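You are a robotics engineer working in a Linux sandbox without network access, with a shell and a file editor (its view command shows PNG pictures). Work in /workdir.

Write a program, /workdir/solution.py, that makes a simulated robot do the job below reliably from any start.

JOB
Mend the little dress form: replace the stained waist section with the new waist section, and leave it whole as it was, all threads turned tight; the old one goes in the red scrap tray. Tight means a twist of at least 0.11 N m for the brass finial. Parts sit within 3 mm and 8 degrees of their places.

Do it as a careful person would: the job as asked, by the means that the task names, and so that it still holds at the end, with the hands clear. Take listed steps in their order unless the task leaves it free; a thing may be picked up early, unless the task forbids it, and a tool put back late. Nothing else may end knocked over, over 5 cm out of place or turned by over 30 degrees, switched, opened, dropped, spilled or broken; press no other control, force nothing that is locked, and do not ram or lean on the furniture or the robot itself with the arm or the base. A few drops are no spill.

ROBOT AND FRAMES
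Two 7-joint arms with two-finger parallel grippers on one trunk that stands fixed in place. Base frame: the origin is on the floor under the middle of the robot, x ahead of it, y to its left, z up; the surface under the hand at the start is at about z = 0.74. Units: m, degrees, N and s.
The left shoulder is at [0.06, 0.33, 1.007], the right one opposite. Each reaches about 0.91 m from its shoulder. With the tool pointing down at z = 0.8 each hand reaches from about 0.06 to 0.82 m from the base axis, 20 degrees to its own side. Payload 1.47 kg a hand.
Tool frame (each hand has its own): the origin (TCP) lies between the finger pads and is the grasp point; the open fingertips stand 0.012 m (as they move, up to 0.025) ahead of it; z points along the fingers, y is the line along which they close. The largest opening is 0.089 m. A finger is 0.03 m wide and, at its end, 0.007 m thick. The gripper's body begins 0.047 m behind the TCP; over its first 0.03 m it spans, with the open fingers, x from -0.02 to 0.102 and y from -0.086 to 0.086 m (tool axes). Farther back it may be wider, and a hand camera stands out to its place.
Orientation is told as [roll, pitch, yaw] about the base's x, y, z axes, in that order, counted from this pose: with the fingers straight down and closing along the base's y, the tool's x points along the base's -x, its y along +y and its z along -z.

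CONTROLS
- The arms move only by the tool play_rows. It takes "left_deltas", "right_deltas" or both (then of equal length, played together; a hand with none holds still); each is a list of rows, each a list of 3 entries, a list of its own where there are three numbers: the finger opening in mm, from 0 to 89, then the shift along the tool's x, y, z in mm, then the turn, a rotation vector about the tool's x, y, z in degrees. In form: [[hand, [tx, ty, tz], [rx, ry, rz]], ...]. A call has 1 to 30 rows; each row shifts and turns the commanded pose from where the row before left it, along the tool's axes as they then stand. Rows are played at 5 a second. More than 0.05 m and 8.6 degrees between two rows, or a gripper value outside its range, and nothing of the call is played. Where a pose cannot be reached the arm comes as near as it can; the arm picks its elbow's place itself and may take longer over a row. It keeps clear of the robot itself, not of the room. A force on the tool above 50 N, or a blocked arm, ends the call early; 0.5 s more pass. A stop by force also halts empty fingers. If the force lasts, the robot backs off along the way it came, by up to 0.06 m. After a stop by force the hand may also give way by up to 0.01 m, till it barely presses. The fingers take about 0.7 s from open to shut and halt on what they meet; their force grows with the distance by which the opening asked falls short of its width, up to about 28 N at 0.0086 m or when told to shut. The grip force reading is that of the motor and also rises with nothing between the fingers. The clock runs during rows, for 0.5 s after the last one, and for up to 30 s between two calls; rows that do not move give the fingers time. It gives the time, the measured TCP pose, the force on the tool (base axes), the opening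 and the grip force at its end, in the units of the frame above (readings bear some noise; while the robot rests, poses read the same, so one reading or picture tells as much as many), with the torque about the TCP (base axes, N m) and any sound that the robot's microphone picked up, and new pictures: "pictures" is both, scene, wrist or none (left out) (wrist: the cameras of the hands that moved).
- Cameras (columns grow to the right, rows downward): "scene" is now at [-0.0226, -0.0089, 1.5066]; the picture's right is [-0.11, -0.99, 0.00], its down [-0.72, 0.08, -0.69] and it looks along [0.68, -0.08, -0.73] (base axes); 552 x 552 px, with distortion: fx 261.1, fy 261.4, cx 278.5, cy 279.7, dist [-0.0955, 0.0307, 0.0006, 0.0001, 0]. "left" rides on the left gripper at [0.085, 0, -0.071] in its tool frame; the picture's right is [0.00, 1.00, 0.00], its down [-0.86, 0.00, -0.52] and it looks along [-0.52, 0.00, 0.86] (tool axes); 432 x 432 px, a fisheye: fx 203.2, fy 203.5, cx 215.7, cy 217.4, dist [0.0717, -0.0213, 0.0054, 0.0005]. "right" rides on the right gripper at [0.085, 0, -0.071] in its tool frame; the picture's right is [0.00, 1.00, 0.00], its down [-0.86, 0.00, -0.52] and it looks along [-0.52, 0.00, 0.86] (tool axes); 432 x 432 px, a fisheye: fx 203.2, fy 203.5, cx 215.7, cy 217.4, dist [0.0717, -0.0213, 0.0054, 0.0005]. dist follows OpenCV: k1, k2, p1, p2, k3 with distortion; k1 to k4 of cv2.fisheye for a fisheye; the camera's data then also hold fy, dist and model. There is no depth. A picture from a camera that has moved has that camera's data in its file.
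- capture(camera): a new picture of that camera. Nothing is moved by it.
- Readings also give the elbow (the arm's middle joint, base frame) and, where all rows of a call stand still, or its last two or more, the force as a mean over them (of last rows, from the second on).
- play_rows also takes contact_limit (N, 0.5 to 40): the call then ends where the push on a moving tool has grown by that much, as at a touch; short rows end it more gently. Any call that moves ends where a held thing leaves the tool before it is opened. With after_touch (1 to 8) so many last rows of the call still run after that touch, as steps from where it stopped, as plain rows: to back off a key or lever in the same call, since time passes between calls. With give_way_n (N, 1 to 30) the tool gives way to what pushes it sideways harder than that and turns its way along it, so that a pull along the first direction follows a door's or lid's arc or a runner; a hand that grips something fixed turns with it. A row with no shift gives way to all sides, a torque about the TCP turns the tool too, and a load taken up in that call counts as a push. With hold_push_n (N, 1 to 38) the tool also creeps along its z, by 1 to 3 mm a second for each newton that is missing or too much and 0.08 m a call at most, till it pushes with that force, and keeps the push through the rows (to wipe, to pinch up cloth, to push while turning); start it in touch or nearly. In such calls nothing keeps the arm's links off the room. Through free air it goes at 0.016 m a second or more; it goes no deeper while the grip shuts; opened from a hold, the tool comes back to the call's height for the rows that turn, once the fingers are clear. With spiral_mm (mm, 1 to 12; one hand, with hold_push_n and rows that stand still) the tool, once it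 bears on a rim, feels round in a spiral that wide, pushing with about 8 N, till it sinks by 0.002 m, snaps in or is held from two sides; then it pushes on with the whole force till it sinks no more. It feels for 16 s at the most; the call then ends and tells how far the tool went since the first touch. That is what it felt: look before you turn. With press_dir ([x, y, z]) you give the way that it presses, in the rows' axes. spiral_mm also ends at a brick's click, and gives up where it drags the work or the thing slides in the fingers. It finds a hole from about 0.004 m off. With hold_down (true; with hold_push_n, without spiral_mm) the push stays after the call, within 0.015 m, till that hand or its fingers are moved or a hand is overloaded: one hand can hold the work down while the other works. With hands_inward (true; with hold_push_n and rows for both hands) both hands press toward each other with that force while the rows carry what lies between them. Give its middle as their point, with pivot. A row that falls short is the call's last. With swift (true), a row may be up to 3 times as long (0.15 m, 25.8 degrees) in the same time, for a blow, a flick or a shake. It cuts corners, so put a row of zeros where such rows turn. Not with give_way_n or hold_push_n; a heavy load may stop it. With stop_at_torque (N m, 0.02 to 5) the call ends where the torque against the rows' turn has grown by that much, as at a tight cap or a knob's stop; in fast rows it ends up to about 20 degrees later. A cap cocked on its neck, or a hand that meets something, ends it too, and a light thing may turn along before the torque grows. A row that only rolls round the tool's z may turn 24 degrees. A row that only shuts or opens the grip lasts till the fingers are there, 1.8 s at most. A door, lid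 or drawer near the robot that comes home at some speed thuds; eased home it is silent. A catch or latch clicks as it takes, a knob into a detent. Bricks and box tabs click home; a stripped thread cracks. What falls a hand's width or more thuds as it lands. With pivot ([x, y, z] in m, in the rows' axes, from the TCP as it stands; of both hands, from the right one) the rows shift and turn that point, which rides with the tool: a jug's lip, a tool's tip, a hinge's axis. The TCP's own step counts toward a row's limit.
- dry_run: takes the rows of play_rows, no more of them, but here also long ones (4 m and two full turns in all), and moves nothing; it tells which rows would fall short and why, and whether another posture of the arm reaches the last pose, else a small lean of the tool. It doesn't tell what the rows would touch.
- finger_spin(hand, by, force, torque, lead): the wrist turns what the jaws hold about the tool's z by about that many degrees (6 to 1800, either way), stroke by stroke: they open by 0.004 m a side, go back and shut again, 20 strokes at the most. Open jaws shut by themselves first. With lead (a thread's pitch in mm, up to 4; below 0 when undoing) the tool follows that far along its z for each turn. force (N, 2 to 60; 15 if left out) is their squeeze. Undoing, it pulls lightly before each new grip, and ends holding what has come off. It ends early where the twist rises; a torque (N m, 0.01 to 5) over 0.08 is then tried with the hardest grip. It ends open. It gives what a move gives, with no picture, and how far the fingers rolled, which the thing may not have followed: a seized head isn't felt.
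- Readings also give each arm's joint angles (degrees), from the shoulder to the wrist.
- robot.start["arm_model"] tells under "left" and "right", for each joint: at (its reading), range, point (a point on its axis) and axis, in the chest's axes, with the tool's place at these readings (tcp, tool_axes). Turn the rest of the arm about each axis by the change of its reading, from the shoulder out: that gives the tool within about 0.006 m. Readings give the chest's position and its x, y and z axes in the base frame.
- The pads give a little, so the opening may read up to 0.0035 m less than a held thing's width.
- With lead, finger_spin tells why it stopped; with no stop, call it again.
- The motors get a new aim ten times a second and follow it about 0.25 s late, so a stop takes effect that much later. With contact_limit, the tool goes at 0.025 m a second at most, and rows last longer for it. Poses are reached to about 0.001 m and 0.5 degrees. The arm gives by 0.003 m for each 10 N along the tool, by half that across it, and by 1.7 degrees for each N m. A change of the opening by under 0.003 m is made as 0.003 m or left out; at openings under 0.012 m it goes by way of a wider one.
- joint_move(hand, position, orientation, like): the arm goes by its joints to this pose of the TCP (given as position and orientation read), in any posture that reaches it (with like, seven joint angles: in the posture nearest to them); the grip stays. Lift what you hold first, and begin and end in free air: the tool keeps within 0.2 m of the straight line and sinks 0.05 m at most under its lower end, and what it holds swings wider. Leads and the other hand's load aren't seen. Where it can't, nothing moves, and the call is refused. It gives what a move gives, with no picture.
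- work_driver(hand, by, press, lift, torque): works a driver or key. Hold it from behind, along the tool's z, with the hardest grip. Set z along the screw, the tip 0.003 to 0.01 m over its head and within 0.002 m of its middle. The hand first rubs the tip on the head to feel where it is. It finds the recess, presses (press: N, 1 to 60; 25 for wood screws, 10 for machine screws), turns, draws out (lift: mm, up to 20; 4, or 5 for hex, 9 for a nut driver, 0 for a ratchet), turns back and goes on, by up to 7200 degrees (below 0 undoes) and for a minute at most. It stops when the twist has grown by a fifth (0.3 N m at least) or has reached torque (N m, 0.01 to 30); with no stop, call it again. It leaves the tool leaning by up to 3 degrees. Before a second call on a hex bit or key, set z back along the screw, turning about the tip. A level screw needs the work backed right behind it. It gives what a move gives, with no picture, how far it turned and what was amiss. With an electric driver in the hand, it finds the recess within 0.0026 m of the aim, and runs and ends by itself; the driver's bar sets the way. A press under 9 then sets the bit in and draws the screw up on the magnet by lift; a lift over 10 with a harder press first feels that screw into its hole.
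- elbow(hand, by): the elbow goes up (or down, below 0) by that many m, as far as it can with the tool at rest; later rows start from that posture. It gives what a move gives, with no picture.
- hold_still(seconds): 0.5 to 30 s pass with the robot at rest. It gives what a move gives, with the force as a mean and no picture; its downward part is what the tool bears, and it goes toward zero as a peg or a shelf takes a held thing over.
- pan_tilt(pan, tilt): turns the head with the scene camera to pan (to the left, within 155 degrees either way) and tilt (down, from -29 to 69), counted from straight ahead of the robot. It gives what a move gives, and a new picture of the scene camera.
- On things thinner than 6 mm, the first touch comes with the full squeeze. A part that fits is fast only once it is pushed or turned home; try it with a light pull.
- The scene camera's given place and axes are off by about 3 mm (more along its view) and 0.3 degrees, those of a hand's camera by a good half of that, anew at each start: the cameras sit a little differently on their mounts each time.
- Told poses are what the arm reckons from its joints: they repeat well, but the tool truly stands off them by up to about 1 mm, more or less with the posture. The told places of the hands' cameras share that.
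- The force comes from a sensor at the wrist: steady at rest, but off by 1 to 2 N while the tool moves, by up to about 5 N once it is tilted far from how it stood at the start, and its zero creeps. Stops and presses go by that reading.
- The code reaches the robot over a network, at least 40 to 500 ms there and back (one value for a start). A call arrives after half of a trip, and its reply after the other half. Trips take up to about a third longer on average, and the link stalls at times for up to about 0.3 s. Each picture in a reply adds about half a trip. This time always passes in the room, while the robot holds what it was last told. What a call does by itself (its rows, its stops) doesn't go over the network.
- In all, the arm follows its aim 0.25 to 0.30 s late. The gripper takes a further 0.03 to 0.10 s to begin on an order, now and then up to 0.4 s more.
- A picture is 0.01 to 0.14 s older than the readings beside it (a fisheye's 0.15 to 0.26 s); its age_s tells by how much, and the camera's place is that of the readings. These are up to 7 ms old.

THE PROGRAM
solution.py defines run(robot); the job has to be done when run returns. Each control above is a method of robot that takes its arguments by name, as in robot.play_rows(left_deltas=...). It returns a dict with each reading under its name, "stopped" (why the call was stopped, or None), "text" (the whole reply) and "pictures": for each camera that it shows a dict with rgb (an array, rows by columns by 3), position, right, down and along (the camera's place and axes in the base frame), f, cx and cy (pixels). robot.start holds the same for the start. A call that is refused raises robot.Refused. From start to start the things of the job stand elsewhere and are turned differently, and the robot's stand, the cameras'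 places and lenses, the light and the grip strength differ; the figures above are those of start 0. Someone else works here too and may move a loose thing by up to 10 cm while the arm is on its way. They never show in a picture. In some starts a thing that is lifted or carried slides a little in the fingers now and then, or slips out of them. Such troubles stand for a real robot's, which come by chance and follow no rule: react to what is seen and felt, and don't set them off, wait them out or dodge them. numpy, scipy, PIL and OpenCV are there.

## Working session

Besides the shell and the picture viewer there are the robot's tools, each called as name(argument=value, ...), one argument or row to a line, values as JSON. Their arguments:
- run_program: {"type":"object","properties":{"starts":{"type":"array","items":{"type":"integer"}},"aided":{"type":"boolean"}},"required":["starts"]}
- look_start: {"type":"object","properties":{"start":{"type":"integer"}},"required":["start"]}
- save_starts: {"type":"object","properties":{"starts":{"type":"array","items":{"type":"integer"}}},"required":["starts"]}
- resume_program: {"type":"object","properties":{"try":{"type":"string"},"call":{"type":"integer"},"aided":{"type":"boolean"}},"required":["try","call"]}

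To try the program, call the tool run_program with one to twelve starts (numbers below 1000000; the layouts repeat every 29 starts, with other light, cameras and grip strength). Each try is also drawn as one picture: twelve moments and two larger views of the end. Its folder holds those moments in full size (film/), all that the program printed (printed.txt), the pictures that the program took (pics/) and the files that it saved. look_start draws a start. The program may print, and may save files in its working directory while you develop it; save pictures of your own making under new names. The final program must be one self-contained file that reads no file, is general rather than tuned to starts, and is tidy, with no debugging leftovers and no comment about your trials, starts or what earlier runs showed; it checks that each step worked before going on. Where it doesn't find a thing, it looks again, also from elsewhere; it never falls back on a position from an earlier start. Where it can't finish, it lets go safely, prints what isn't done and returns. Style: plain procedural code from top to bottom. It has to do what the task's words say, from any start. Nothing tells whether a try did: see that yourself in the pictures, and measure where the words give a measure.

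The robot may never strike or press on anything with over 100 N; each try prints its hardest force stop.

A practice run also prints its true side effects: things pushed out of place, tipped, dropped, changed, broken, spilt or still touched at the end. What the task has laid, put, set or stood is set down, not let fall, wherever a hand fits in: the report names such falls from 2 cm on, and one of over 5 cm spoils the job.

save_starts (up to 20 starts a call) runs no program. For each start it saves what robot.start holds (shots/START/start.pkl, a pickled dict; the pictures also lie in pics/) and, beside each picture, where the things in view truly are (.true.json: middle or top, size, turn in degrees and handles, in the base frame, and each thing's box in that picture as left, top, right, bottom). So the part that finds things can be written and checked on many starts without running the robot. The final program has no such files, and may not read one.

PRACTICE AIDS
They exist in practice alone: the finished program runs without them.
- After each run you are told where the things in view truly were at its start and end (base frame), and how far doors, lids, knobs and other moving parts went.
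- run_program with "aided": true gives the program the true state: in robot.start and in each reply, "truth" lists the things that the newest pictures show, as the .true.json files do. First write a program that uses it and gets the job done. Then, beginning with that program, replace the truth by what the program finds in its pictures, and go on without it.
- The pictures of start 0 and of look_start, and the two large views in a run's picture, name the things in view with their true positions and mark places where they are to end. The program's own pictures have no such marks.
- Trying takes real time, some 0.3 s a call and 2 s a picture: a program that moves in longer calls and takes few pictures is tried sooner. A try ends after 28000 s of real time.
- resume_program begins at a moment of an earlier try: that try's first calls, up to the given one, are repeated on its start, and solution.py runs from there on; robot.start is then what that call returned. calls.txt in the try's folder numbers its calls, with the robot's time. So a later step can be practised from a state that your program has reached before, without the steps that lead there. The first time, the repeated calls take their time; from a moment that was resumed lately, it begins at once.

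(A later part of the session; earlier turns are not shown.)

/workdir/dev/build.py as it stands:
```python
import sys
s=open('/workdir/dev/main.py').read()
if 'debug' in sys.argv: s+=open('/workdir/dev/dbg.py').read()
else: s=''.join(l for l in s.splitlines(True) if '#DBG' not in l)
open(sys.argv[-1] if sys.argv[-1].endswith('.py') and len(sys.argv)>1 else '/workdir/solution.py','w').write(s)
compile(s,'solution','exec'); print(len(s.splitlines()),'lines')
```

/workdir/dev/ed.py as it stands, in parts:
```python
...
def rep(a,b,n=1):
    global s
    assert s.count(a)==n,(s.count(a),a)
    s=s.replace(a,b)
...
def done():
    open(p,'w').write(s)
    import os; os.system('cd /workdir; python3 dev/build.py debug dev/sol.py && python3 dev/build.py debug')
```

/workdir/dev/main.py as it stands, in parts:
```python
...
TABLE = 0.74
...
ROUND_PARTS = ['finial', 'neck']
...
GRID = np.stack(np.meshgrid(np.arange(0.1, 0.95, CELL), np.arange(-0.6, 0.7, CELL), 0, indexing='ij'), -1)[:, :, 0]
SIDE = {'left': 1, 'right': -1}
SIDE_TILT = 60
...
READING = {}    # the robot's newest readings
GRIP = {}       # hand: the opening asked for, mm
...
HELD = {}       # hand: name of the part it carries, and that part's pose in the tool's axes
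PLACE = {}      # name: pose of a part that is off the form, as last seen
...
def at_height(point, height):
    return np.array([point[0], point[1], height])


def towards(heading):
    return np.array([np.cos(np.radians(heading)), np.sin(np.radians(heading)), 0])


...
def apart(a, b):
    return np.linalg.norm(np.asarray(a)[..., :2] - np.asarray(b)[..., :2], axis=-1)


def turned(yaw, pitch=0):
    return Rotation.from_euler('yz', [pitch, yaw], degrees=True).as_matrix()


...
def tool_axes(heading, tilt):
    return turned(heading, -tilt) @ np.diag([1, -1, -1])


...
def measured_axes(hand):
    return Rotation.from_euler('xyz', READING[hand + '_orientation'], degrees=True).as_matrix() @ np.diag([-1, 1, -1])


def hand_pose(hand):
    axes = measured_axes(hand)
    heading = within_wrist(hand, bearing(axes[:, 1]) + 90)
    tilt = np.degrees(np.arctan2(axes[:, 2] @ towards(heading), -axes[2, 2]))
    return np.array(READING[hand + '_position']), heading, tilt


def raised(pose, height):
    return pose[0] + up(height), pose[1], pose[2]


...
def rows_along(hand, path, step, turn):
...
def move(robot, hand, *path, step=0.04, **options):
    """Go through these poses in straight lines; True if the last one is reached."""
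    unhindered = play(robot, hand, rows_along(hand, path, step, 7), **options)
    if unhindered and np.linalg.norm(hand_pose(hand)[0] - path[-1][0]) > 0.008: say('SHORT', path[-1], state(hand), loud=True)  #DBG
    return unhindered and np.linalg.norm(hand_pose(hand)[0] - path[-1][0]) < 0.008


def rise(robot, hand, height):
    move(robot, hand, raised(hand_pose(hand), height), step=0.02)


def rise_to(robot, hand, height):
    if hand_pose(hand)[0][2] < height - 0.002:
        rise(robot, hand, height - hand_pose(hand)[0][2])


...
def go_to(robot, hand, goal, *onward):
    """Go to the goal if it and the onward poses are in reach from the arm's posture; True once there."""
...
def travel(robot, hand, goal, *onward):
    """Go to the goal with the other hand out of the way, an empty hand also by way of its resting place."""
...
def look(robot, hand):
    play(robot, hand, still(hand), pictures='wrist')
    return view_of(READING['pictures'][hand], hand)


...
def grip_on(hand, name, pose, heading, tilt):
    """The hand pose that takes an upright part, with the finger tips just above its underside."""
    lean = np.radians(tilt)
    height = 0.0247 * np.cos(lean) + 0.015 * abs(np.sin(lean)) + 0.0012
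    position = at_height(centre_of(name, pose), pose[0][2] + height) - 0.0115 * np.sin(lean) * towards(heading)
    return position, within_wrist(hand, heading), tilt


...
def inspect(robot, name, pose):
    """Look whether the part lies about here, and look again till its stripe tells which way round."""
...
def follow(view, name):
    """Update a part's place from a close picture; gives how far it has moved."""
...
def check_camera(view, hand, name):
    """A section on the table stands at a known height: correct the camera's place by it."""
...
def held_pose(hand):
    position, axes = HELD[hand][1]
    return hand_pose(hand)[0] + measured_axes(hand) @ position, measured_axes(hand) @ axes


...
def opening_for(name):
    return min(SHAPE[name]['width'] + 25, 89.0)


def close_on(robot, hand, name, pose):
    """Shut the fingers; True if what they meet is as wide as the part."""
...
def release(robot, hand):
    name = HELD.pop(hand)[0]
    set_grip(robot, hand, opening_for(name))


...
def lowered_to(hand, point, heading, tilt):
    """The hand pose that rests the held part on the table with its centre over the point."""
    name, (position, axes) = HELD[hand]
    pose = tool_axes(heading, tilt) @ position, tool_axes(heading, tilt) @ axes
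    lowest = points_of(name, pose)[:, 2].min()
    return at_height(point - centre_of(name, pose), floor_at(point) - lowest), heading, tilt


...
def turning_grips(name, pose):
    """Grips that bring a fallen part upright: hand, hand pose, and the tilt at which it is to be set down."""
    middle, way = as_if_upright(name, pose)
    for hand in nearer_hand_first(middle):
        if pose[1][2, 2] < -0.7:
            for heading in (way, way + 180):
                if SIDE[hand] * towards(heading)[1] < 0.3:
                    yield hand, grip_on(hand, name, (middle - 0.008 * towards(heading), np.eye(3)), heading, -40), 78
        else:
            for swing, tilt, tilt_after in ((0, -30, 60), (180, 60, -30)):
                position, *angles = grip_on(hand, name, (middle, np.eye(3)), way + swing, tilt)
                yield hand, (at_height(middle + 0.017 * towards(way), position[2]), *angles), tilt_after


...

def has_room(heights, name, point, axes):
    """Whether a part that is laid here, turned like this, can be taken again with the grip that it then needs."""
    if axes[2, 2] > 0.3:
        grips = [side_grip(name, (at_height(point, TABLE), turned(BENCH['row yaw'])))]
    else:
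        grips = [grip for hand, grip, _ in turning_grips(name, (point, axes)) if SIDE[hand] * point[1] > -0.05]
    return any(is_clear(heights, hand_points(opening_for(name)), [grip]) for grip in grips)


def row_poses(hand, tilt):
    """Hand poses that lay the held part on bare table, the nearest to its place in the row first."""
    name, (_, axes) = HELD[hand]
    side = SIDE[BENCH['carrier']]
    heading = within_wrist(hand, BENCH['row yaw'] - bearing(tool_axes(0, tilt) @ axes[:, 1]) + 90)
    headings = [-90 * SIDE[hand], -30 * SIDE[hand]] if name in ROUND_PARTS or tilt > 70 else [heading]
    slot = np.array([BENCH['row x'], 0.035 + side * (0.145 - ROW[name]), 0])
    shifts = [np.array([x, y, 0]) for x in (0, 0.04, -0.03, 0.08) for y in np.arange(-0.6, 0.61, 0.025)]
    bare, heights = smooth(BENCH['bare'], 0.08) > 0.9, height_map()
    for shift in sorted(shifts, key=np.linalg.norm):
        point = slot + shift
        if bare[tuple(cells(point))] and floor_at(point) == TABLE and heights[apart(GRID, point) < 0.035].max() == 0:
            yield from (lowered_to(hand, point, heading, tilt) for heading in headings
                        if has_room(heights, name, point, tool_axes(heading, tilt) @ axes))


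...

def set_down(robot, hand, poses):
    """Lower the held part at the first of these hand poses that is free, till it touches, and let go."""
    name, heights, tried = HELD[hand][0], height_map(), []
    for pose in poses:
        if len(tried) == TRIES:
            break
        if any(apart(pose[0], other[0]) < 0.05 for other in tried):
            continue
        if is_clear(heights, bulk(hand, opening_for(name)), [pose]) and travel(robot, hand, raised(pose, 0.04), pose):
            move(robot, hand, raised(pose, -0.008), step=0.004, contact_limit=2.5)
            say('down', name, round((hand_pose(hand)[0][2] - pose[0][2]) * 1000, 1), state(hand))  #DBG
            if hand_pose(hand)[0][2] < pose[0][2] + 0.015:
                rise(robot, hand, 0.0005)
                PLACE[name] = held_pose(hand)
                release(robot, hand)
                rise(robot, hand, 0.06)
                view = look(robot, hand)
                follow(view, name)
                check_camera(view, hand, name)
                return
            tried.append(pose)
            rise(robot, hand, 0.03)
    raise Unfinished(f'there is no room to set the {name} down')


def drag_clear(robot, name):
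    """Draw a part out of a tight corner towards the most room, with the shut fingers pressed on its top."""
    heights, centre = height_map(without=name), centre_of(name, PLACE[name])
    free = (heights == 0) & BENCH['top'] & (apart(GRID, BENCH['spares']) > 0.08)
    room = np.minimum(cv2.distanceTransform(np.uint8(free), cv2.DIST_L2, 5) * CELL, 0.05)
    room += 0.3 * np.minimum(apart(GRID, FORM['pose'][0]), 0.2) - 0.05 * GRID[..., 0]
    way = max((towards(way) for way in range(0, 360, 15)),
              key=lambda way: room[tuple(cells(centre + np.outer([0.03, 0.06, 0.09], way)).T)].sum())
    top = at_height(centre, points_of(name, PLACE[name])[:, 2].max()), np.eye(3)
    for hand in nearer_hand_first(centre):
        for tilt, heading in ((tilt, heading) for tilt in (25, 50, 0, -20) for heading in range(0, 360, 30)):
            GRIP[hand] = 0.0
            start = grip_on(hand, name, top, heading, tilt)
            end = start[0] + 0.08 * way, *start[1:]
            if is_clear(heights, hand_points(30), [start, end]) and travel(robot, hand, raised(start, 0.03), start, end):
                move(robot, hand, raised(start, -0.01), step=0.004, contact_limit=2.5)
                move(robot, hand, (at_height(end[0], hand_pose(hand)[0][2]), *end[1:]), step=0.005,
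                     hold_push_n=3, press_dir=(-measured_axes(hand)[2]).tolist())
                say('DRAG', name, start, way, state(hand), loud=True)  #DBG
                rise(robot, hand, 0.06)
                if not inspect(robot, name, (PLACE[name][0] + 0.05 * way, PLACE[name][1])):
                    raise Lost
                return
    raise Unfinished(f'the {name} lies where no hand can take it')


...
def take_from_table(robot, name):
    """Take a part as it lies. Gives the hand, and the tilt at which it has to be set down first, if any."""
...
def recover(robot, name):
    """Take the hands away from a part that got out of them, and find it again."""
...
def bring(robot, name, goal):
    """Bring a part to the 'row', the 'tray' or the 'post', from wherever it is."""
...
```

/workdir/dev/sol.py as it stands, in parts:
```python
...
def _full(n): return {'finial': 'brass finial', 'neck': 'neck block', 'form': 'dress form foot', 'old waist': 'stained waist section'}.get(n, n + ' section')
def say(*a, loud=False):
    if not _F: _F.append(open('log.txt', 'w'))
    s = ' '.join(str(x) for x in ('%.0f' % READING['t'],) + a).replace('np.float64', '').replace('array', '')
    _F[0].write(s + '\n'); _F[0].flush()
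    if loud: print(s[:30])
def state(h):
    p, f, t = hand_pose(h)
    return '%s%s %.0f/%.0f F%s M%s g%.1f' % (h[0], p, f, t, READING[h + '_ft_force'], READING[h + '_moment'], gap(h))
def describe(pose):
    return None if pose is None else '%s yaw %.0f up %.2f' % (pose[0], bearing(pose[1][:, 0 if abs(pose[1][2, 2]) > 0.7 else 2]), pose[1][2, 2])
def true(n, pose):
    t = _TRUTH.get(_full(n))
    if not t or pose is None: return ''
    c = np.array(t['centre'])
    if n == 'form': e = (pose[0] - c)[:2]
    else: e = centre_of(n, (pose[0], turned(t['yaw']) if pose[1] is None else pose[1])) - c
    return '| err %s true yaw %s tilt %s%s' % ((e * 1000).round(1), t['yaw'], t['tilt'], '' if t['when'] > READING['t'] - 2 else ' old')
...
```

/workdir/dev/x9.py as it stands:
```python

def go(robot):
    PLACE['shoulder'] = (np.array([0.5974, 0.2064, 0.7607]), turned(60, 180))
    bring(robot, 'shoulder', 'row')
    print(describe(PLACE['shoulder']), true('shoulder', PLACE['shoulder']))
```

resume_program(
  try="049_start102",
  call=255,
  aided=true,
)

```text
start 102: the program ran to its end; ended at 438 s after 9 calls; force stops 0; side effects: form shoulder is still touched; picture: runs/050_start102/film.png
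truly, at the start (base frame, m): dress form foot middle [0.72, 0.172, 0.86], turned -112.0 degrees; seat section middle [0.722, 0.171, 0.806], turned -112.0 degrees; hip section middle [0.722, 0.172, 0.828], turned -112.0 degrees; new waist section middle [0.588, 0.337, 0.755], turned -90.0 degrees; rib section middle [0.717, 0.173, 0.872], turned -112.0 degrees; bust section middle [0.716, 0.174, 0.894], turned -112.0 degrees; chest section middle [0.717, 0.174, 0.916], turned -112.0 degrees; shoulder section middle [0.72, 0.172, 0.938], turned -112.0 degrees; neck block middle [0.72, 0.172, 0.959], turned -112.0 degrees; brass finial middle [0.72, 0.172, 0.986], turned -112.0 degrees; stained waist section middle [0.72, 0.172, 0.85], turned -112.0 degrees; red scrap tray top [0.525, 0.049, 0.744], turned -108.0 degrees
truly, at the end (base frame, m): dress form foot middle [0.72, 0.172, 0.86], turned -112.0 degrees; seat section middle [0.722, 0.172, 0.806], turned -112.0 degrees; hip section middle [0.722, 0.172, 0.828], turned -112.0 degrees; new waist section middle [0.588, 0.337, 0.755], turned -90.0 degrees; rib section middle [0.717, 0.173, 0.872], turned -112.0 degrees; bust section middle [0.716, 0.174, 0.894], turned -112.0 degrees; chest section middle [0.717, 0.174, 0.916], turned -112.0 degrees; shoulder section middle [0.36, 0.298, 1.131], turned -90.0 degrees; neck block middle [0.361, 0.384, 0.75], turned -89.0 degrees; brass finial middle [0.359, 0.454, 0.757], turned 0.0 degrees; stained waist section middle [0.72, 0.172, 0.85], turned -112.0 degrees; red scrap tray top [0.525, 0.049, 0.744], turned -108.0 degrees
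```

```bash
cd /workdir; cut -c1-400 runs/050_start102/log.txt
```

```text
437 0.36 0.2 -90 refused it found no way there; nothing moved
437 0.36 0.2 -60 refused it found no way there; nothing moved
437 0.36 0.2 -30 refused it found no way there; nothing moved
437 0.36 0.2 0 refused it found no way there; nothing moved
437 0.36 0.0 -90 refused it found no way there; nothing moved
437 0.36 0.0 -60 refused it found no way there; nothing moved
437 0.36 0.0 -30 refused it found no way there; nothing moved
437 0.36 0.0 0 refused it found no way there; nothing moved
437 END
```

```bash
cd /workdir; cat > dev/x10.py <<'E'

def go(robot):
    h='left'
    rise_to(robot,h,0.95)
    for heading in (-45,-30,-15,0,15):
      s=''
      for y in np.arange(-0.3,0.5,0.05):
        g=(np.array([0.33,y,0.775]),heading,78)
        tr=robot.dry_run(left_deltas=rows_along(h,[raised(g,0.15),g],0.25,40))
        s+='#' if 'every row is in reach' in tr['text'] else '.'
      say(heading,s)
    say(tr)
    for x,y,heading in ((0.33,0.1,-30),(0.33,0.0,-30),(0.33,0.1,0),(0.33,-0.1,-30),(0.36,0.2,-90)):
        g=(np.array([x,y,0.88]),heading,78)
        say(go_to(robot,h,g),state(h),READING['left_joint angles'],READING['left_elbow'])
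E
python3 dev/res.py dev/x10.py 049_start102:433
```

```text
049_start102 t 433.0 call ['255', '433.0', 's', 'play_rows']
```

resume_program(
  try="049_start102",
  call=255,
  aided=false,
)

```text
start 102: the program ran to its end; ended at 454 s after 89 calls; force stops 0; side effects: form shoulder is still touched; picture: runs/051_start102/film.png
truly, at the start (base frame, m): dress form foot middle [0.72, 0.172, 0.86], turned -112.0 degrees; seat section middle [0.722, 0.171, 0.806], turned -112.0 degrees; hip section middle [0.722, 0.172, 0.828], turned -112.0 degrees; new waist section middle [0.588, 0.337, 0.755], turned -90.0 degrees; rib section middle [0.717, 0.173, 0.872], turned -112.0 degrees; bust section middle [0.716, 0.174, 0.894], turned -112.0 degrees; chest section middle [0.717, 0.174, 0.916], turned -112.0 degrees; shoulder section middle [0.72, 0.172, 0.938], turned -112.0 degrees; neck block middle [0.72, 0.172, 0.959], turned -112.0 degrees; brass finial middle [0.72, 0.172, 0.986], turned -112.0 degrees; stained waist section middle [0.72, 0.172, 0.85], turned -112.0 degrees; red scrap tray top [0.525, 0.049, 0.744], turned -108.0 degrees
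truly, at the end (base frame, m): dress form foot middle [0.72, 0.172, 0.86], turned -112.0 degrees; seat section middle [0.722, 0.172, 0.806], turned -112.0 degrees; hip section middle [0.722, 0.172, 0.828], turned -112.0 degrees; new waist section middle [0.588, 0.337, 0.755], turned -90.0 degrees; rib section middle [0.717, 0.173, 0.872], turned -112.0 degrees; bust section middle [0.716, 0.174, 0.894], turned -112.0 degrees; chest section middle [0.717, 0.174, 0.916], turned -112.0 degrees; shoulder section middle [0.344, -0.109, 0.889], turned 150.0 degrees; neck block middle [0.361, 0.384, 0.75], turned -89.0 degrees; brass finial middle [0.359, 0.454, 0.757], turned 0.0 degrees; stained waist section middle [0.72, 0.172, 0.85], turned -112.0 degrees; red scrap tray top [0.525, 0.049, 0.744], turned -108.0 degrees; red scrap tray middle [0.525, 0.049, 0.752], turned -108.0 degrees
```

```bash
cd /workdir; cut -c1-700 runs/051_start102/log.txt
```

```text
435 -45 ......#......###
435 -30 #....###......##
435 -15 .....####.......
435 0 ................
435 15 ................
435 {'stopped': None, 'text': "left hand would fall short: row 4, 5 (row 4: the arm would meet the robot's body; short by 0.027 m and 27.0 degrees; no clear posture reaches the last pose from here; it does with the tool turned by [-5.0, 10.0, -10.0] degrees about the base axes)", 'left hand would fall short': "row 4, 5 (row 4: the arm would meet the robot's body; short by 0.027 m and 27.0 degrees; no clear posture reaches the last pose from here; it does with the tool turned by [-5.0, 10.0, -10.0] degrees about the base axes)", 'pictures': {}}
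435 False l[0.3594 0.2989 0.9503] -90/-40 F[0.3, 0.4, -0.3] M[-0.06, 0.04, 0.01] g46.5 [91.4, 75.4, -107.0, 120.5, -145.5, -75.5, 60.1] [0.104, 0.0489, 1.096]
449 True l[ 0.329  -0.0001  0.8804] -30/78 F[0.2, 0.4, -0.4] M[-0.02, 0.03, -0.08] g46.5 [149.3, 76.6, -62.8, 169.2, 23.9, -49.2, 76.6] [-0.166, 0.142, 1.052]
452 True l[0.3306 0.1    0.8798] -0/78 F[0.6, 0.4, -0.1] M[-0.01, 0.06, -0.06] g46.5 [127.5, 45.4, -32.6, 157.1, 93.2, -53.5, 15.2] [-0.0632, 0.1231, 1.181]
454 True l[ 0.3296 -0.1005  0.8797] -30/78 F[-0.3, 0.4, -0.2] M[-0.02, 0.04, -0.07] g46.5 [121.8, 49.1, -39.4, 144.7, 53.1, -56.7, 22.0] [-0.042, 0.1021, 1.1679]
454 False l[ 0.3296 -0.1005  0.8797] -30/78 F[-0.3, 0.4, -0.2] M[-0.02, 0.04, -0.07] g46.5 [121.8, 49.1, -39.4, 144.7, 53.1, -56.7, 22.0] [-0.042, 0.1021, 1.1679]
454 END
```

```bash
cd /workdir; cut -c1-220 runs/034_start28/log.txt | head -20; cat > dev/x10.py <<'E'

def tr(n):
    t=_TRUTH[_full(n)]; return t['centre'],t['tilt'],t['yaw']
def go(robot):
    h='left'; name=HELD[h][0]
    heading=hand_pose(h)[1]
    pose=lowered_to(h,at_height(hand_pose(h)[0],0),heading,60)
    say(go_to(robot,h,raised(pose,0.04),pose),state(h),READING['left_joint angles'])
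    move(robot,h,raised(pose,-0.008),step=0.004,contact_limit=2.5)
    look(robot,h); say('touch',pose,state(h),tr(name))
    for push in (4,8,8,12,12):
        p=hand_pose(h)
        if p[0][2]<0.7665: break
        move(robot,h,(p[0]-0.008*towards(heading),heading,60),step=0.002,hold_push_n=push,press_dir=(-measured_axes(h)[2]).tolist(),pictures='wrist')
        say('drag',push,state(h),tr(name))
    release(robot,h); rise(robot,h,0.06); look(robot,h); say(tr(name))
E
python3 dev/res.py dev/x10.py 049_start102:433 034_start28:333
```

```text
317 ==== FLIP rib
326 take rib left (([ 0.3692, -0.0157,  0.7698]), (-89.83110862491435), -40) 78
331 grip rib l[ 0.3695 -0.0156  0.7703] -89/-40 F[-0.6, 0.5, 3.2] M[-0.01, -0.02, 0.01] g52.1
341 down rib 10.4 l[ 0.3245 -0.0298  0.7759] -30/78 F[1.1, 1.3, 2.2] M[0.11, 0.26, -0.21] g52.1
345 follow rib [ 0.4029 -0.0623  0.7362] yaw -24 up 1.00 q0.00 | err [ 3.8  2.1 -3.8] true yaw -25.0 tilt 0
345 lost
345 ==== RESTORE rib
345 RECOVER rib [ 0.3242 -0.0302  0.8364]
356 search rib [('[ 0.4012 -0.0666  0.737 ] yaw -25 up 1.00', (0.88)), ('[0.3762 0.1631 0.74  ] yaw -58 up 1.00', (0.32)), ('[0.3578 0.2671 0.7399] yaw 49 up 1.00', (0.31)), ('[0.3732 0.0509 0.74  ] yaw 114 up 1.00', (0.
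372 inspect rib [ 0.3994 -0.0652  0.7368] yaw -25 up 1.00 q0.88 1 | err [ 0.3 -0.7 -3.2] true yaw -25.0 tilt 0
372 ---- rib row
383 take rib right (([ 0.3983, -0.0677,  0.7627]), (155.2509619532284), 0) 0
384 follow rib [ 0.3981 -0.0649  0.7379] yaw -24 up 1.00 q0.90 | err [-1.  -0.4 -2.1] true yaw -25.0 tilt 0
388 follow rib [ 0.3978 -0.0647  0.7385] yaw -25 up 1.00 q0.84 | err [-1.4 -0.2 -1.5] true yaw -25.0 tilt 0
389 grip rib r[ 0.3979 -0.067   0.7627] 155/0 F[0.2, -0.1, 0.2] M[-0.02, 0.03, 0.0] g52.1
396 down rib -0.2 r[ 0.3709 -0.0163  0.7626] 90/0 F[0.1, -0.3, 0.0] M[0.03, 0.03, -0.01] g52.1
400 follow rib [ 0.3732 -0.0158  0.7376] yaw -90 up 1.00 q0.87 | err [-0.5  0.2 -2.4] true yaw -90.0 tilt 0
400 lens [-0.4993 -0.7145 -2.4076]
405 inspect rib [ 0.3734 -0.0168  0.7377] yaw -90 up 1.00 q0.74 -1 | err [-0.4 -0.8 -2.3] true yaw -90.0 tilt 0
408 inspect rib [ 0.3736 -0.0168  0.7371] yaw -90 up 1.00 q0.74 -1 | err [-0.1 -0.8 -2.9] true yaw -90.0 tilt 0
049_start102 t 433.0 call ['255', '433.0', 's', 'play_rows']
034_start28 t 332.2 call ['218', '332.2', 's', 'play_rows']
```

resume_program(
  try="034_start28",
  call=218,
  aided=true,
)

```text
start 28: the program ran to its end; ended at 350 s after 11 calls; force stops 0; side effects: none; picture: runs/052_start28/film.png
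truly, at the start (base frame, m): dress form foot middle [0.576, 0.02, 0.86], turned -98.0 degrees; seat section middle [0.578, 0.02, 0.806], turned -98.0 degrees; hip section middle [0.578, 0.02, 0.828], turned -98.0 degrees; new waist section middle [0.602, 0.198, 0.755], turned -101.0 degrees; rib section middle [0.573, 0.021, 0.872], turned -98.0 degrees; bust section middle [0.571, 0.021, 0.894], turned -98.0 degrees; chest section middle [0.572, 0.021, 0.916], turned -98.0 degrees; shoulder section middle [0.576, 0.02, 0.938], turned -98.0 degrees; neck block middle [0.576, 0.02, 0.959], turned -98.0 degrees; brass finial middle [0.576, 0.02, 0.986], turned -98.0 degrees; stained waist section middle [0.576, 0.02, 0.85], turned -98.0 degrees; red scrap tray top [0.541, -0.151, 0.744], turned -87.0 degrees
truly, at the end (base frame, m): dress form foot middle [0.576, 0.02, 0.86], turned -97.0 degrees; seat section middle [0.578, 0.02, 0.806], turned -97.0 degrees; hip section middle [0.578, 0.02, 0.828], turned -97.0 degrees; new waist section middle [0.602, 0.198, 0.755], turned -101.0 degrees; rib section middle [0.367, 0.026, 0.765], turned 91.0 degrees; bust section middle [0.369, 0.083, 0.751], turned -90.0 degrees; chest section middle [0.37, 0.189, 0.751], turned -90.0 degrees; shoulder section middle [0.37, 0.299, 0.751], turned -90.0 degrees; stained waist section middle [0.576, 0.02, 0.85], turned -97.0 degrees; red scrap tray top [0.541, -0.151, 0.744], turned -87.0 degrees; red scrap tray middle [0.541, -0.151, 0.752], turned -87.0 degrees; green spares tray middle [0.602, 0.198, 0.746], turned -101.0 degrees
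```

resume_program(
  try="049_start102",
  call=255,
  aided=true,
)

```text
start 102: the program ran to its end; ended at 454 s after 12 calls; force stops 0; side effects: none; picture: runs/053_start102/film.png
truly, at the start (base frame, m): dress form foot middle [0.72, 0.172, 0.86], turned -112.0 degrees; seat section middle [0.722, 0.171, 0.806], turned -112.0 degrees; hip section middle [0.722, 0.172, 0.828], turned -112.0 degrees; new waist section middle [0.588, 0.337, 0.755], turned -90.0 degrees; rib section middle [0.717, 0.173, 0.872], turned -112.0 degrees; bust section middle [0.716, 0.174, 0.894], turned -112.0 degrees; chest section middle [0.717, 0.174, 0.916], turned -112.0 degrees; shoulder section middle [0.72, 0.172, 0.938], turned -112.0 degrees; neck block middle [0.72, 0.172, 0.959], turned -112.0 degrees; brass finial middle [0.72, 0.172, 0.986], turned -112.0 degrees; stained waist section middle [0.72, 0.172, 0.85], turned -112.0 degrees; red scrap tray top [0.525, 0.049, 0.744], turned -108.0 degrees
truly, at the end (base frame, m): dress form foot middle [0.72, 0.172, 0.86], turned -112.0 degrees; seat section middle [0.722, 0.172, 0.806], turned -112.0 degrees; hip section middle [0.722, 0.172, 0.828], turned -112.0 degrees; new waist section middle [0.588, 0.337, 0.755], turned -90.0 degrees; rib section middle [0.717, 0.173, 0.872], turned -112.0 degrees; bust section middle [0.716, 0.174, 0.894], turned -112.0 degrees; chest section middle [0.717, 0.174, 0.916], turned -112.0 degrees; shoulder section middle [0.358, 0.362, 0.767], turned 92.0 degrees; stained waist section middle [0.72, 0.172, 0.85], turned -112.0 degrees; red scrap tray top [0.525, 0.049, 0.744], turned -108.0 degrees; green spares tray middle [0.588, 0.338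, 0.746], turned -90.0 degrees; pressing cloth middle [0.569, 0.591, 0.756], its own corners [[0.523, 0.696, 0.741], [0.509, 0.55, 0.74], [0.627, 0.537, 0.741], [0.639, 0.686, 0.741]], 30% lying open; red scrap tray middle [0.525, 0.049, 0.752], turned -108.0 degrees
```

```bash
cd /workdir; cut -c1-300 runs/052*/log.txt runs/053*/log.txt
```

```text
336 True l[0.3694 0.0038 0.8125] -90/60 F[0.3, -0.1, -0.5] M[-0.03, 0.04, -0.05] g52.1 [50.1, 12.6, -22.2, 146.3, 105.8, 55.9, -153.9]
340 touch (([0.3696, 0.0041, 0.7728]), (-89.40796605430532), 60) l[0.3697 0.0039 0.7754] -90/60 F[0.4, 0.0, 0.2] M[-0.02, 0.03, -0.05] g52.1 ([0.369, -0.015, 0.778], 100, 92.0)
341 drag 4 l[0.3692 0.011  0.7752] -90/60 F[0.9, -2.2, 3.6] M[-0.16, 0.03, -0.1] g52.1 ([0.368, -0.008, 0.778], 102, 92.0)
343 drag 8 l[0.3691 0.0185 0.7734] -89/60 F[-0.2, -1.1, 5.6] M[-0.17, 0.06, -0.12] g52.1 ([0.368, 0.0, 0.778], 112, 91.0)
345 drag 8 l[0.3692 0.0276 0.7688] -89/60 F[0.7, -0.9, 3.7] M[-0.17, 0.03, -0.09] g52.1 ([0.368, 0.01, 0.776], 127, 91.0)
346 drag 12 l[0.3692 0.0327 0.7638] -89/60 F[-0.7, -3.2, 10.5] M[-0.24, 0.09, -0.01] g52.1 ([0.368, 0.017, 0.773], 138, 91.0)
350 ([0.367, 0.026, 0.765], 154, 91.0)
350 END
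437 True l[0.3582 0.3181 0.8224] -90/60 F[0.2, 0.5, -0.2] M[-0.03, 0.02, -0.03] g46.5 [-1.7, 49.6, -38.5, 127.6, -115.2, -89.5, -4.5]
441 touch (([0.3579, 0.3181, 0.7822]), (-89.76401100831316), 60) l[0.3578 0.3179 0.7824] -90/60 F[-0.1, 0.5, 0.2] M[0.0, 0.0, 0.0] g46.5 ([0.358, 0.299, 0.786], 80, 89.0)
442 drag 4 l[0.3573 0.3258 0.7808] -90/60 F[-0.7, -0.9, 3.2] M[-0.12, 0.01, -0.02] g46.5 ([0.357, 0.307, 0.786], 75, 91.0)
444 drag 8 l[0.3575 0.3337 0.7773] -90/60 F[-0.1, -1.0, 2.4] M[-0.14, 0.02, -0.03] g46.5 ([0.358, 0.316, 0.784], 65, 91.0)
446 drag 8 l[0.3578 0.3414 0.774 ] -90/60 F[0.2, -1.0, 2.3] M[-0.07, -0.02, 0.02] g46.5 ([0.358, 0.325, 0.782], 56, 90.0)
448 drag 12 l[0.3579 0.3492 0.7715] -90/59 F[-0.1, -3.6, 8.5] M[0.85, -0.01, 0.0] g46.5 ([0.358, 0.333, 0.78], 51, 90.0)
449 drag 12 l[0.3588 0.3575 0.7716] -90/59 F[0.7, -4.8, 13.0] M[1.45, 0.07, -0.16] g46.5 ([0.359, 0.341, 0.781], 49, 90.0)
454 ([0.358, 0.362, 0.767], 24, 92.0)
454 END
```

```bash
cd /workdir/dev; cat ed.py; cat > p6.py <<'E'
import ed; from ed import *
rep("""                    yield hand, grip_on(hand, name, (middle - 0.008 * towards(heading), np.eye(3)), heading, -40), 78
""","""                    position = middle - 0.008 * towards(heading)
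                    yield hand, grip_on(hand, name, (position, np.eye(3)), heading, -40), SIDE_TILT
""")
rep("""def has_room(heights, name, point, axes):
    \"\"\"Whether a part that is laid here, turned like this, can be taken again with the grip that it then needs.\"\"\"
    if axes[2, 2] > 0.3:
""","""def is_on_end(name, axes):
    return name not in ROUND_PARTS and abs(axes[2, 2]) < 0.5


def has_room(heights, name, point, axes):
    \"\"\"Whether a part that is laid here, turned like this, can be taken again with the grip that it then needs.\"\"\"
    if axes[2, 2] > 0.3 or is_on_end(name, axes):
""")
rep("""    headings = [-90 * SIDE[hand], -30 * SIDE[hand]] if name in ROUND_PARTS or tilt > 70 else [heading]
""","""    lead = 0.04 * is_on_end(name, tool_axes(0, tilt) @ axes)
    headings = [-90 * SIDE[hand], -30 * SIDE[hand]] if name in ROUND_PARTS or lead else [heading]
""")
rep("""            yield from (lowered_to(hand, point, heading, tilt) for heading in headings
                        if has_room(heights, name, point, tool_axes(heading, tilt) @ axes))
""","""            yield from (lowered_to(hand, point + lead * towards(heading), heading, tilt) for heading in headings
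                        if has_room(heights, name, point, tool_axes(heading, tilt) @ axes)
                        and (not lead or heights[apart(GRID, point) < 0.06].max() == 0))
""")
rep("""def set_down(robot, hand, poses):
""","""def lay_flat(robot, hand):
    \"\"\"Draw back a section that stands on its end, so that it swivels in the fingers and lies down.\"\"\"
    position, heading, tilt = hand_pose(hand)
    name, point = HELD[hand][0], at_height(position - 0.02 * towards(heading), TABLE)
    move(robot, hand, (position - 0.028 * towards(heading), heading, tilt), step=0.002,
         hold_push_n=8, press_dir=(-measured_axes(hand)[2]).tolist())
    say('LAY FLAT', name, state(hand), loud=True)  #DBG
    release(robot, hand)
    rise(robot, hand, 0.06)
    if not inspect(robot, name, (point, turned(heading))):
        raise Lost


def set_down(robot, hand, poses):
""")
rep("""            if hand_pose(hand)[0][2] < pose[0][2] + 0.015:
                rise(robot, hand, 0.0005)
                PLACE[name] = held_pose(hand)
                release(robot, hand)
                rise(robot, hand, 0.06)
                view = look(robot, hand)
                follow(view, name)
                check_camera(view, hand, name)
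                return
            tried.append(pose)
            rise(robot, hand, 0.03)
""","""            if hand_pose(hand)[0][2] > pose[0][2] + 0.015:
                tried.append(pose)
                rise(robot, hand, 0.03)
                continue
            if is_on_end(name, held_pose(hand)[1]):
                return lay_flat(robot, hand)
            rise(robot, hand, 0.0005)
            PLACE[name] = held_pose(hand)
            release(robot, hand)
            rise(robot, hand, 0.06)
            view = look(robot, hand)
            follow(view, name)
            return check_camera(view, hand, name)
""")
done()
E
python3 p6.py; cd ..; python3 dev/res.py dev/x9.py 048_start102:387
```

```text
p='/workdir/dev/main.py'; s=open(p).read()
def rep(a,b,n=1):
    global s
    assert s.count(a)==n,(s.count(a),a)
    s=s.replace(a,b)
def between(a,b,new):
    global s
    assert s.count(a)==1,(s.count(a),a)
    i=s.index(a); j=s.index(b,i); s=s[:i]+new+s[j:]
def done():
    open(p,'w').write(s)
    import os; os.system('cd /workdir; python3 dev/build.py debug dev/sol.py && python3 dev/build.py debug')
1469 lines
1469 lines
048_start102 t 386.8 call ['230', '386.8', 's', 'play_rows']
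```

resume_program(
  try="048_start102",
  call=230,
  aided=true,
)

```text
start 102: the program ran to its end; ended at 529 s after 75 calls; force stops 0; side effects: none; picture: runs/054_start102/film.png
truly, at the start (base frame, m): dress form foot middle [0.72, 0.172, 0.86], turned -112.0 degrees; seat section middle [0.722, 0.171, 0.806], turned -112.0 degrees; hip section middle [0.722, 0.172, 0.828], turned -112.0 degrees; new waist section middle [0.588, 0.337, 0.755], turned -90.0 degrees; rib section middle [0.717, 0.173, 0.872], turned -112.0 degrees; bust section middle [0.716, 0.174, 0.894], turned -112.0 degrees; chest section middle [0.717, 0.174, 0.916], turned -112.0 degrees; shoulder section middle [0.72, 0.172, 0.938], turned -112.0 degrees; neck block middle [0.72, 0.172, 0.959], turned -112.0 degrees; brass finial middle [0.72, 0.172, 0.986], turned -112.0 degrees; stained waist section middle [0.72, 0.172, 0.85], turned -112.0 degrees; red scrap tray top [0.525, 0.049, 0.744], turned -108.0 degrees
truly, at the end (base frame, m): dress form foot middle [0.72, 0.172, 0.86], turned -112.0 degrees; seat section middle [0.722, 0.172, 0.806], turned -112.0 degrees; hip section middle [0.722, 0.172, 0.828], turned -112.0 degrees; new waist section middle [0.588, 0.337, 0.755], turned -90.0 degrees; rib section middle [0.717, 0.173, 0.872], turned -112.0 degrees; bust section middle [0.716, 0.174, 0.894], turned -112.0 degrees; chest section middle [0.717, 0.174, 0.916], turned -112.0 degrees; shoulder section middle [0.362, 0.299, 0.751], turned -90.0 degrees; neck block middle [0.361, 0.384, 0.75], turned -89.0 degrees; brass finial middle [0.359, 0.454, 0.757], turned 0.0 degrees; stained waist section middle [0.72, 0.172, 0.85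], turned -112.0 degrees; red scrap tray top [0.525, 0.049, 0.744], turned -108.0 degrees; green spares tray middle [0.588, 0.338, 0.746], turned -90.0 degrees; red scrap tray middle [0.525, 0.049, 0.752], turned -108.0 degrees; pressing cloth middle [0.569, 0.591, 0.756], its own corners [[0.523, 0.696, 0.741], [0.509, 0.55, 0.74], [0.627, 0.537, 0.741], [0.639, 0.686, 0.741]], 30% lying open
443 SHORT (([0.3603, 0.3065, 0
443 LAY FLAT shoulder l[0.3599
450 UNWIND l[0.3593 0.308  1.1
[0.3612 0.3011 0.7402] yaw -90 up 1.00 | err [-0.1  2.1  0.2] true yaw -90.0 tilt 0
```

```bash
cd /workdir; cut -c1-250 runs/054*/log.txt
```

```text
387 ---- shoulder row
396 take shoulder left (([0.5925, 0.1997, 0.7686]), (60.0), 50) 50
396 follow shoulder [0.5981 0.2076 0.7635] yaw -119 up -1.00 q0.79 | err [-0.5 -0.1  1.5] true yaw 60.0 tilt 180
401 follow shoulder [0.5984 0.2072 0.7637] yaw -119 up -1.00 q0.71 | err [-0.1 -0.5  1.7] true yaw 60.0 tilt 180
402 grip shoulder l[0.5936 0.1999 0.7687] 60/50 F[0.4, 0.2, 0.7] M[-0.06, 0.08, 0.04] g46.7
412 down shoulder -0.2 l[0.3607 0.3077 0.7686] -91/50 F[-0.1, 0.3, 1.0] M[-0.05, 0.0, 0.01] g46.7
416 follow shoulder [0.36   0.2984 0.764 ] yaw 90 up -1.00 q0.77 | err [-0.4  0.4  2. ] true yaw -90.0 tilt 180
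416 lens [0.0004 0.6423 1.8722]
421 inspect shoulder [0.3606 0.2978 0.762 ] yaw -90 up -1.00 q0.84 1 | err [-1.  -0.2 -0. ] true yaw -90.0 tilt 180
425 take shoulder left (([0.36  , 0.2991, 0.7698]), (-90.21005822747492), -40) 60
426 follow shoulder [0.3608 0.2984 0.7621] yaw -91 up -1.00 q0.82 | err [-0.8  0.4  0.1] true yaw -90.0 tilt 180
430 follow shoulder [0.3611 0.2985 0.7619] yaw -92 up -1.00 q0.74 | err [-0.5  0.5 -0.1] true yaw -90.0 tilt 180
431 grip shoulder l[0.3595 0.2982 0.7703] -90/-40 F[0.2, -0.1, 0.8] M[-0.02, 0.05, 0.04] g46.5
440 down shoulder -0.3 l[0.3604 0.2785 0.783 ] -90/60 F[0.1, 0.5, 0.5] M[0.0, -0.01, 0.01] g46.5
443 SHORT (([0.3603, 0.3065, 0.783 ]), (-89.82696953912941), (59.90018954605812)) l[0.3599 0.3057 0.7742] -90/60 F[-0.5, -1.3, 3.4] M[-0.18, 0.0, 0.0] g46.5
443 LAY FLAT shoulder l[0.3599 0.3057 0.7742] -90/60 F[-0.5, -1.3, 3.4] M[-0.18, 0.0, 0.0] g46.5
450 UNWIND l[0.3593 0.308  1.1702] -90/60 F[-0.1, 0.5, 0.2] M[-0.02, 0.01, 0.0] g88.7 [-99.2, 15.7, 80.7, 102.7, -139.0, -94.8, 69.8]
462 inspect shoulder [0.3601 0.3181 0.7387] yaw 91 up 1.00 q0.85 1 | err [ 0.5  0.1 -1.3] true yaw 91.0 tilt 0
469 inspect shoulder [0.36   0.3181 0.7402] yaw 91 up 1.00 q0.91 1 | err [0.4 0.1 0.2] true yaw 91.0 tilt 0
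473 take shoulder left (([0.3594, 0.3181, 0.7661]), (-89.44082298813981), 0) 0
474 follow shoulder [0.3592 0.3184 0.7397] yaw 91 up 1.00 q0.91 | err [-0.4  0.4 -0.3] true yaw 91.0 tilt 0
478 follow shoulder [0.3589 0.3185 0.7401] yaw 91 up 1.00 q0.87 | err [-0.7  0.5  0.1] true yaw 91.0 tilt 0
479 grip shoulder l[0.3593 0.3182 0.7665] -89/0 F[0.3, 0.1, 0.2] M[-0.04, 0.04, 0.0] g44.5
490 down shoulder -0.3 l[0.3597 0.2999 0.7663] 90/0 F[-0.1, 0.5, 0.8] M[-0.07, 0.05, -0.01] g44.5
494 follow shoulder [0.3588 0.2986 0.7389] yaw -90 up 1.00 q0.81 | err [ 0.4 -1.4 -1.1] true yaw -90.0 tilt 0
494 lens [0.0011 0.9419 1.3765]
504 inspect shoulder [0.359  0.3002 0.7391] yaw -90 up 1.00 q0.89 1 | err [ 0.6  0.2 -0.9] true yaw -90.0 tilt 0
513 take shoulder right (([0.3596, 0.2902, 0.7657]), (89.92724012867347), 60) None
514 follow shoulder [0.3592 0.3025 0.7385] yaw -90 up 1.00 q0.92 | err [ 0.8  2.5 -1.5] true yaw -90.0 tilt 0
518 follow shoulder [0.3589 0.3021 0.738 ] yaw -90 up 1.00 q0.83 | err [ 0.5  2.1 -2. ] true yaw -90.0 tilt 0
519 grip shoulder r[0.3602 0.2904 0.766 ] 90/60 F[-0.1, 0.7, 1.0] M[-0.15, -0.01, 0.03] g46.0
525 down shoulder -0.4 r[0.3617 0.289  0.7656] 90/60 F[0.4, 0.7, 0.4] M[-0.04, 0.0, 0.03] g46.0
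529 follow shoulder [0.3612 0.3011 0.7381] yaw -90 up 1.00 q0.92 | err [-0.1  2.1 -1.9] true yaw -90.0 tilt 0
529 lens [-1.8611 -0.9714 -1.764 ]
529 END
```

```bash
cd /workdir; cat > dev/x11.py <<'E'

def go(robot):
    PLACE['shoulder'] = (np.array([0.5974, 0.2064, 0.7607]), turned(60, 180))
    drag_clear(robot, 'shoulder')
    print(describe(PLACE['shoulder']), true('shoulder', PLACE['shoulder']))
    drag_clear(robot, 'shoulder')
    print(describe(PLACE['shoulder']), true('shoulder', PLACE['shoulder']))
    # lay the finial on its side, then get it back
    hand, _ = take_from_table(robot, 'finial')
    set_down(robot, hand, [lowered_to(hand, np.array([0.42, 0.38, 0]), hand_pose(hand)[1], -30)])
E
cat >> dev/x11.py <<'E'
_go = go
def go(robot):
    try: _go(robot)
    except Lost: say('lost'); recover(robot, 'finial')
    print(describe(PLACE['finial']), true('finial', PLACE['finial']))
    bring(robot, 'finial', 'row')
    print(describe(PLACE['finial']), true('finial', PLACE['finial']))
E
python3 dev/res.py dev/x11.py 048_start102:387
```

```text
048_start102 t 386.8 call ['230', '386.8', 's', 'play_rows']
```

resume_program(
  try="048_start102",
  call=230,
  aided=true,
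)

```text
start 102: the program ran to its end; ended at 456 s after 37 calls; force stops 0; side effects: form finial is still touched; picture: runs/055_start102/film.png
truly, at the start (base frame, m): dress form foot middle [0.72, 0.172, 0.86], turned -112.0 degrees; seat section middle [0.722, 0.171, 0.806], turned -112.0 degrees; hip section middle [0.722, 0.172, 0.828], turned -112.0 degrees; new waist section middle [0.588, 0.337, 0.755], turned -90.0 degrees; rib section middle [0.717, 0.173, 0.872], turned -112.0 degrees; bust section middle [0.716, 0.174, 0.894], turned -112.0 degrees; chest section middle [0.717, 0.174, 0.916], turned -112.0 degrees; shoulder section middle [0.72, 0.172, 0.938], turned -112.0 degrees; neck block middle [0.72, 0.172, 0.959], turned -112.0 degrees; brass finial middle [0.72, 0.172, 0.986], turned -112.0 degrees; stained waist section middle [0.72, 0.172, 0.85], turned -112.0 degrees; red scrap tray top [0.525, 0.049, 0.744], turned -108.0 degrees
truly, at the end (base frame, m): dress form foot middle [0.72, 0.172, 0.86], turned -112.0 degrees; seat section middle [0.722, 0.172, 0.806], turned -112.0 degrees; hip section middle [0.722, 0.172, 0.828], turned -112.0 degrees; new waist section middle [0.588, 0.337, 0.755], turned -90.0 degrees; rib section middle [0.717, 0.173, 0.872], turned -112.0 degrees; bust section middle [0.716, 0.174, 0.894], turned -112.0 degrees; chest section middle [0.717, 0.174, 0.916], turned -112.0 degrees; shoulder section middle [0.516, 0.208, 0.751], turned 74.0 degrees; neck block middle [0.361, 0.384, 0.75], turned -89.0 degrees; brass finial middle [0.359, 0.454, 0.797], turned 0.0 degrees; stained waist section middle [0.72, 0.172, 0.85], turned -112.0 degrees; red scrap tray top [0.525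, 0.049, 0.744], turned -108.0 degrees; pressing cloth middle [0.569, 0.591, 0.756], its own corners [[0.523, 0.696, 0.741], [0.509, 0.55, 0.74], [0.627, 0.537, 0.741], [0.639, 0.686, 0.741]], 30% lying open; green spares tray middle [0.588, 0.338, 0.746], turned -90.0 degrees; red scrap tray middle [0.525, 0.049, 0.752], turned -108.0 degrees
400 DRAG shoulder (([0.5881, 0
[0.5183 0.2052 0.7614] yaw 78 up -1.00 | err [ 1.9 -2.9 -0.6] true yaw 73.0 tilt 180
420 SHORT (([0.434 , 0.2057, 0
420 DRAG shoulder (([0.514 , 0
[0.5168 0.2102 0.7597] yaw 71 up -1.00 | err [ 1.4  2.  -2.3] true yaw 74.0 tilt 180
solution.py", line 1479, in go
    set_down(robot, hand, [lowered_to(hand, np.array([0.42, 0.38, 0]), hand_pose(hand)[1], -30)])
    ~~~~~~~~^^^^^^^^^^^^^^^^^^^^^^^^^^^^^^^^^^^^^^^^^^^^^^^^^^^^^^^^^^^^^^^^^^^^^^^^^^^^^^^^^^^^^
  File "solution.py", line 1129, in set_down
    raise Unfinished(f'there is no room to set the {name} down')
<run_path>.Unfinished: there is no room to set the finial down
```

```bash
cd /workdir; cut -c1-250 runs/055*/log.txt
```

```text
400 DRAG shoulder (([0.5881, 0.2073, 0.7893]), 0, 50) [-1.  0.  0.] l[0.5073 0.2076 0.7854] -0/50 F[0.0, 0.2, 1.3] M[-0.04, 0.1, -0.07] g0.0
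409 inspect shoulder [0.5183 0.2052 0.7614] yaw 78 up -1.00 q0.60 1 | err [ 1.9 -2.9 -0.6] true yaw 73.0 tilt 180
420 SHORT (([0.434 , 0.2057, 0.7901]), 0, 25) l[0.4336 0.2048 0.7774] 0/25 F[0.0, 0.4, 0.0] M[-0.07, 0.03, -0.03] g0.0
420 DRAG shoulder (([0.514 , 0.2057, 0.7914]), 0, 25) [-1.  0.  0.] l[0.4336 0.2048 0.7774] 0/25 F[0.0, 0.4, 0.0] M[-0.07, 0.03, -0.03] g0.0
432 inspect shoulder [0.516  0.2087 0.7598] yaw -106 up -1.00 q0.82 0 | err [-0.6  0.8 -2.2] true yaw 74.0 tilt 180
436 inspect shoulder [0.5168 0.2102 0.7597] yaw 71 up -1.00 q0.61 1 | err [ 1.4  2.  -2.3] true yaw 74.0 tilt 180
448 take finial right (([0.3587, 0.446 , 0.7666]), (90.0), 60) None
449 follow finial [0.3589 0.4561 0.7384] yaw -89 up 1.00 q0.90 | err [-0.2  2.1 -1.6] true yaw 0.0 tilt 0
454 follow finial [0.3588 0.4557 0.7385] yaw -86 up 1.00 q0.80 | err [-0.2  1.6 -1.5] true yaw 0.0 tilt 0
455 grip finial r[0.3583 0.4461 0.7672] 90/60 F[0.1, 0.3, 0.1] M[-0.08, 0.0, 0.02] g27.5
456 CRASH Traceback (most recent call last):
  File "solution.py", line 1496, in run
    try: go(robot)
         ~~^^^^^^^
  File "solution.py", line 1482, in go
    try: _go(robot)
         ~~~^^^^^^^
  File "solution.py", line 1479, in go
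    set_down(robot, hand, [lowered_to(hand, np.([0.42, 0.38, 0]), hand_pose(hand)[1], -30)])
    ~~~~~~~~^^^^^^^^^^^^^^^^^^^^^^^^^^^^^^^^^^^^^^^^^^^^^^^^^^^^^^^^^^^^^^^^^^^^^^^^^^^^^^^^^^^^^
  File "solution.py", line 1129, in set_down
    raise Unfinished(f'there is no room to set the {name} down')
<run_path>.Unfinished: there is no room to set the finial down

456 END
```

```bash
cd /workdir/dev; cat > p7.py <<'E'
import ed; from ed import *
rep("for tilt in (25, 50, 0, -20) for heading","for tilt in (50, 25, 0, -20) for heading")
done()
E
python3 p7.py; cd ..; cat > dev/x11.py <<'E'

def topple(robot,name,point,heading):
    hand='left'; GRIP[hand]=opening_for(name)
    grip=grip_on(hand,name,PLACE[name],-150,0)
    say(travel(robot,hand,raised(grip,0.06),grip)); move(robot,hand,grip,step=0.005,contact_limit=3)
    close_on(robot,hand,name,PLACE.pop(name)); rise(robot,hand,0.06)
    p=lowered_to(hand,np.array(point),heading,62)
    say(travel(robot,hand,raised(p,0.04),p)); move(robot,hand,raised(p,0.004),step=0.005,contact_limit=3)
    release(robot,hand); rise(robot,hand,0.06)
    recover(robot,name)
    print(describe(PLACE[name]), true(name, PLACE[name]))
    bring(robot, name, 'row')
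    print(describe(PLACE[name]), true(name, PLACE[name]))
def go(robot):
    PLACE['shoulder'] = (np.array([0.5974, 0.2064, 0.7607]), turned(60, 180))
    topple(robot,'finial',[0.43,0.2,0],-60)
    topple(robot,'neck',[0.43,0.2,0],-90)
E
python3 dev/res.py dev/x11.py 048_start102:387
```

```text
1469 lines
1469 lines
048_start102 t 386.8 call ['230', '386.8', 's', 'play_rows']
```

resume_program(
  try="048_start102",
  call=230,
  aided=true,
)

```text
start 102: the program ran to its end; ended at 667 s after 177 calls; force stops 0; side effects: none; picture: runs/056_start102/film.png
truly, at the start (base frame, m): dress form foot middle [0.72, 0.172, 0.86], turned -112.0 degrees; seat section middle [0.722, 0.171, 0.806], turned -112.0 degrees; hip section middle [0.722, 0.172, 0.828], turned -112.0 degrees; new waist section middle [0.588, 0.337, 0.755], turned -90.0 degrees; rib section middle [0.717, 0.173, 0.872], turned -112.0 degrees; bust section middle [0.716, 0.174, 0.894], turned -112.0 degrees; chest section middle [0.717, 0.174, 0.916], turned -112.0 degrees; shoulder section middle [0.72, 0.172, 0.938], turned -112.0 degrees; neck block middle [0.72, 0.172, 0.959], turned -112.0 degrees; brass finial middle [0.72, 0.172, 0.986], turned -112.0 degrees; stained waist section middle [0.72, 0.172, 0.85], turned -112.0 degrees; red scrap tray top [0.525, 0.049, 0.744], turned -108.0 degrees
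truly, at the end (base frame, m): dress form foot middle [0.72, 0.172, 0.86], turned -112.0 degrees; seat section middle [0.722, 0.172, 0.806], turned -112.0 degrees; hip section middle [0.722, 0.172, 0.828], turned -112.0 degrees; new waist section middle [0.588, 0.337, 0.755], turned -90.0 degrees; rib section middle [0.717, 0.173, 0.872], turned -112.0 degrees; bust section middle [0.716, 0.174, 0.894], turned -112.0 degrees; chest section middle [0.717, 0.174, 0.916], turned -112.0 degrees; shoulder section middle [0.598, 0.208, 0.751], turned 60.0 degrees; neck block middle [0.361, 0.384, 0.75], turned -89.0 degrees; brass finial middle [0.429, 0.216, 0.752], turned -49.0 degrees; stained waist section middle [0.72, 0.172, 0.85], turned -112.0 degrees; red scrap tray top [0.525, 0.049, 0.744], turned -108.0 degrees; green spares tray middle [0.588, 0.338, 0.746], turned -90.0 degrees; red scrap tray middle [0.525, 0.049, 0.752], turned -108.0 degrees; pressing cloth middle [0.569, 0.591, 0.756], its own corners [[0.523, 0.696, 0.741], [0.509, 0.55, 0.74], [0.627, 0.537, 0.741], [0.639, 0.686, 0.741]], 30% lying open
404 RECOVER finial [0.4253 0.2
[0.441  0.2025 0.7539] yaw 140 up -0.00 | err [-0.9 -2.5  1.9] true yaw -49.0 tilt 119
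426 RECOVER finial [0.4212 0.2
469 RECOVER finial [0.4218 0.2
499 RECOVER finial [0.4224 0.2
528 RECOVER finial [0.4207 0.2
550 RECOVER finial [0.4211 0.2
644 RECOVER finial [0.4348 0.2
~^^^^^^^
  File "solution.py", line 1485, in go
    topple(robot,'finial',[0.43,0.2,0],-60)
    ~~~~~~^^^^^^^^^^^^^^^^^^^^^^^^^^^^^^^^^
  File "solution.py", line 1481, in topple
    bring(robot, name, 'row')
    ~~~~~^^^^^^^^^^^^^^^^^^^^
  File "solution.py", line 1355, in bring
    raise Unfinished(f'the {name} did not get to the {goal}')
<run_path>.Unfinished: the finial did not get to the row
```

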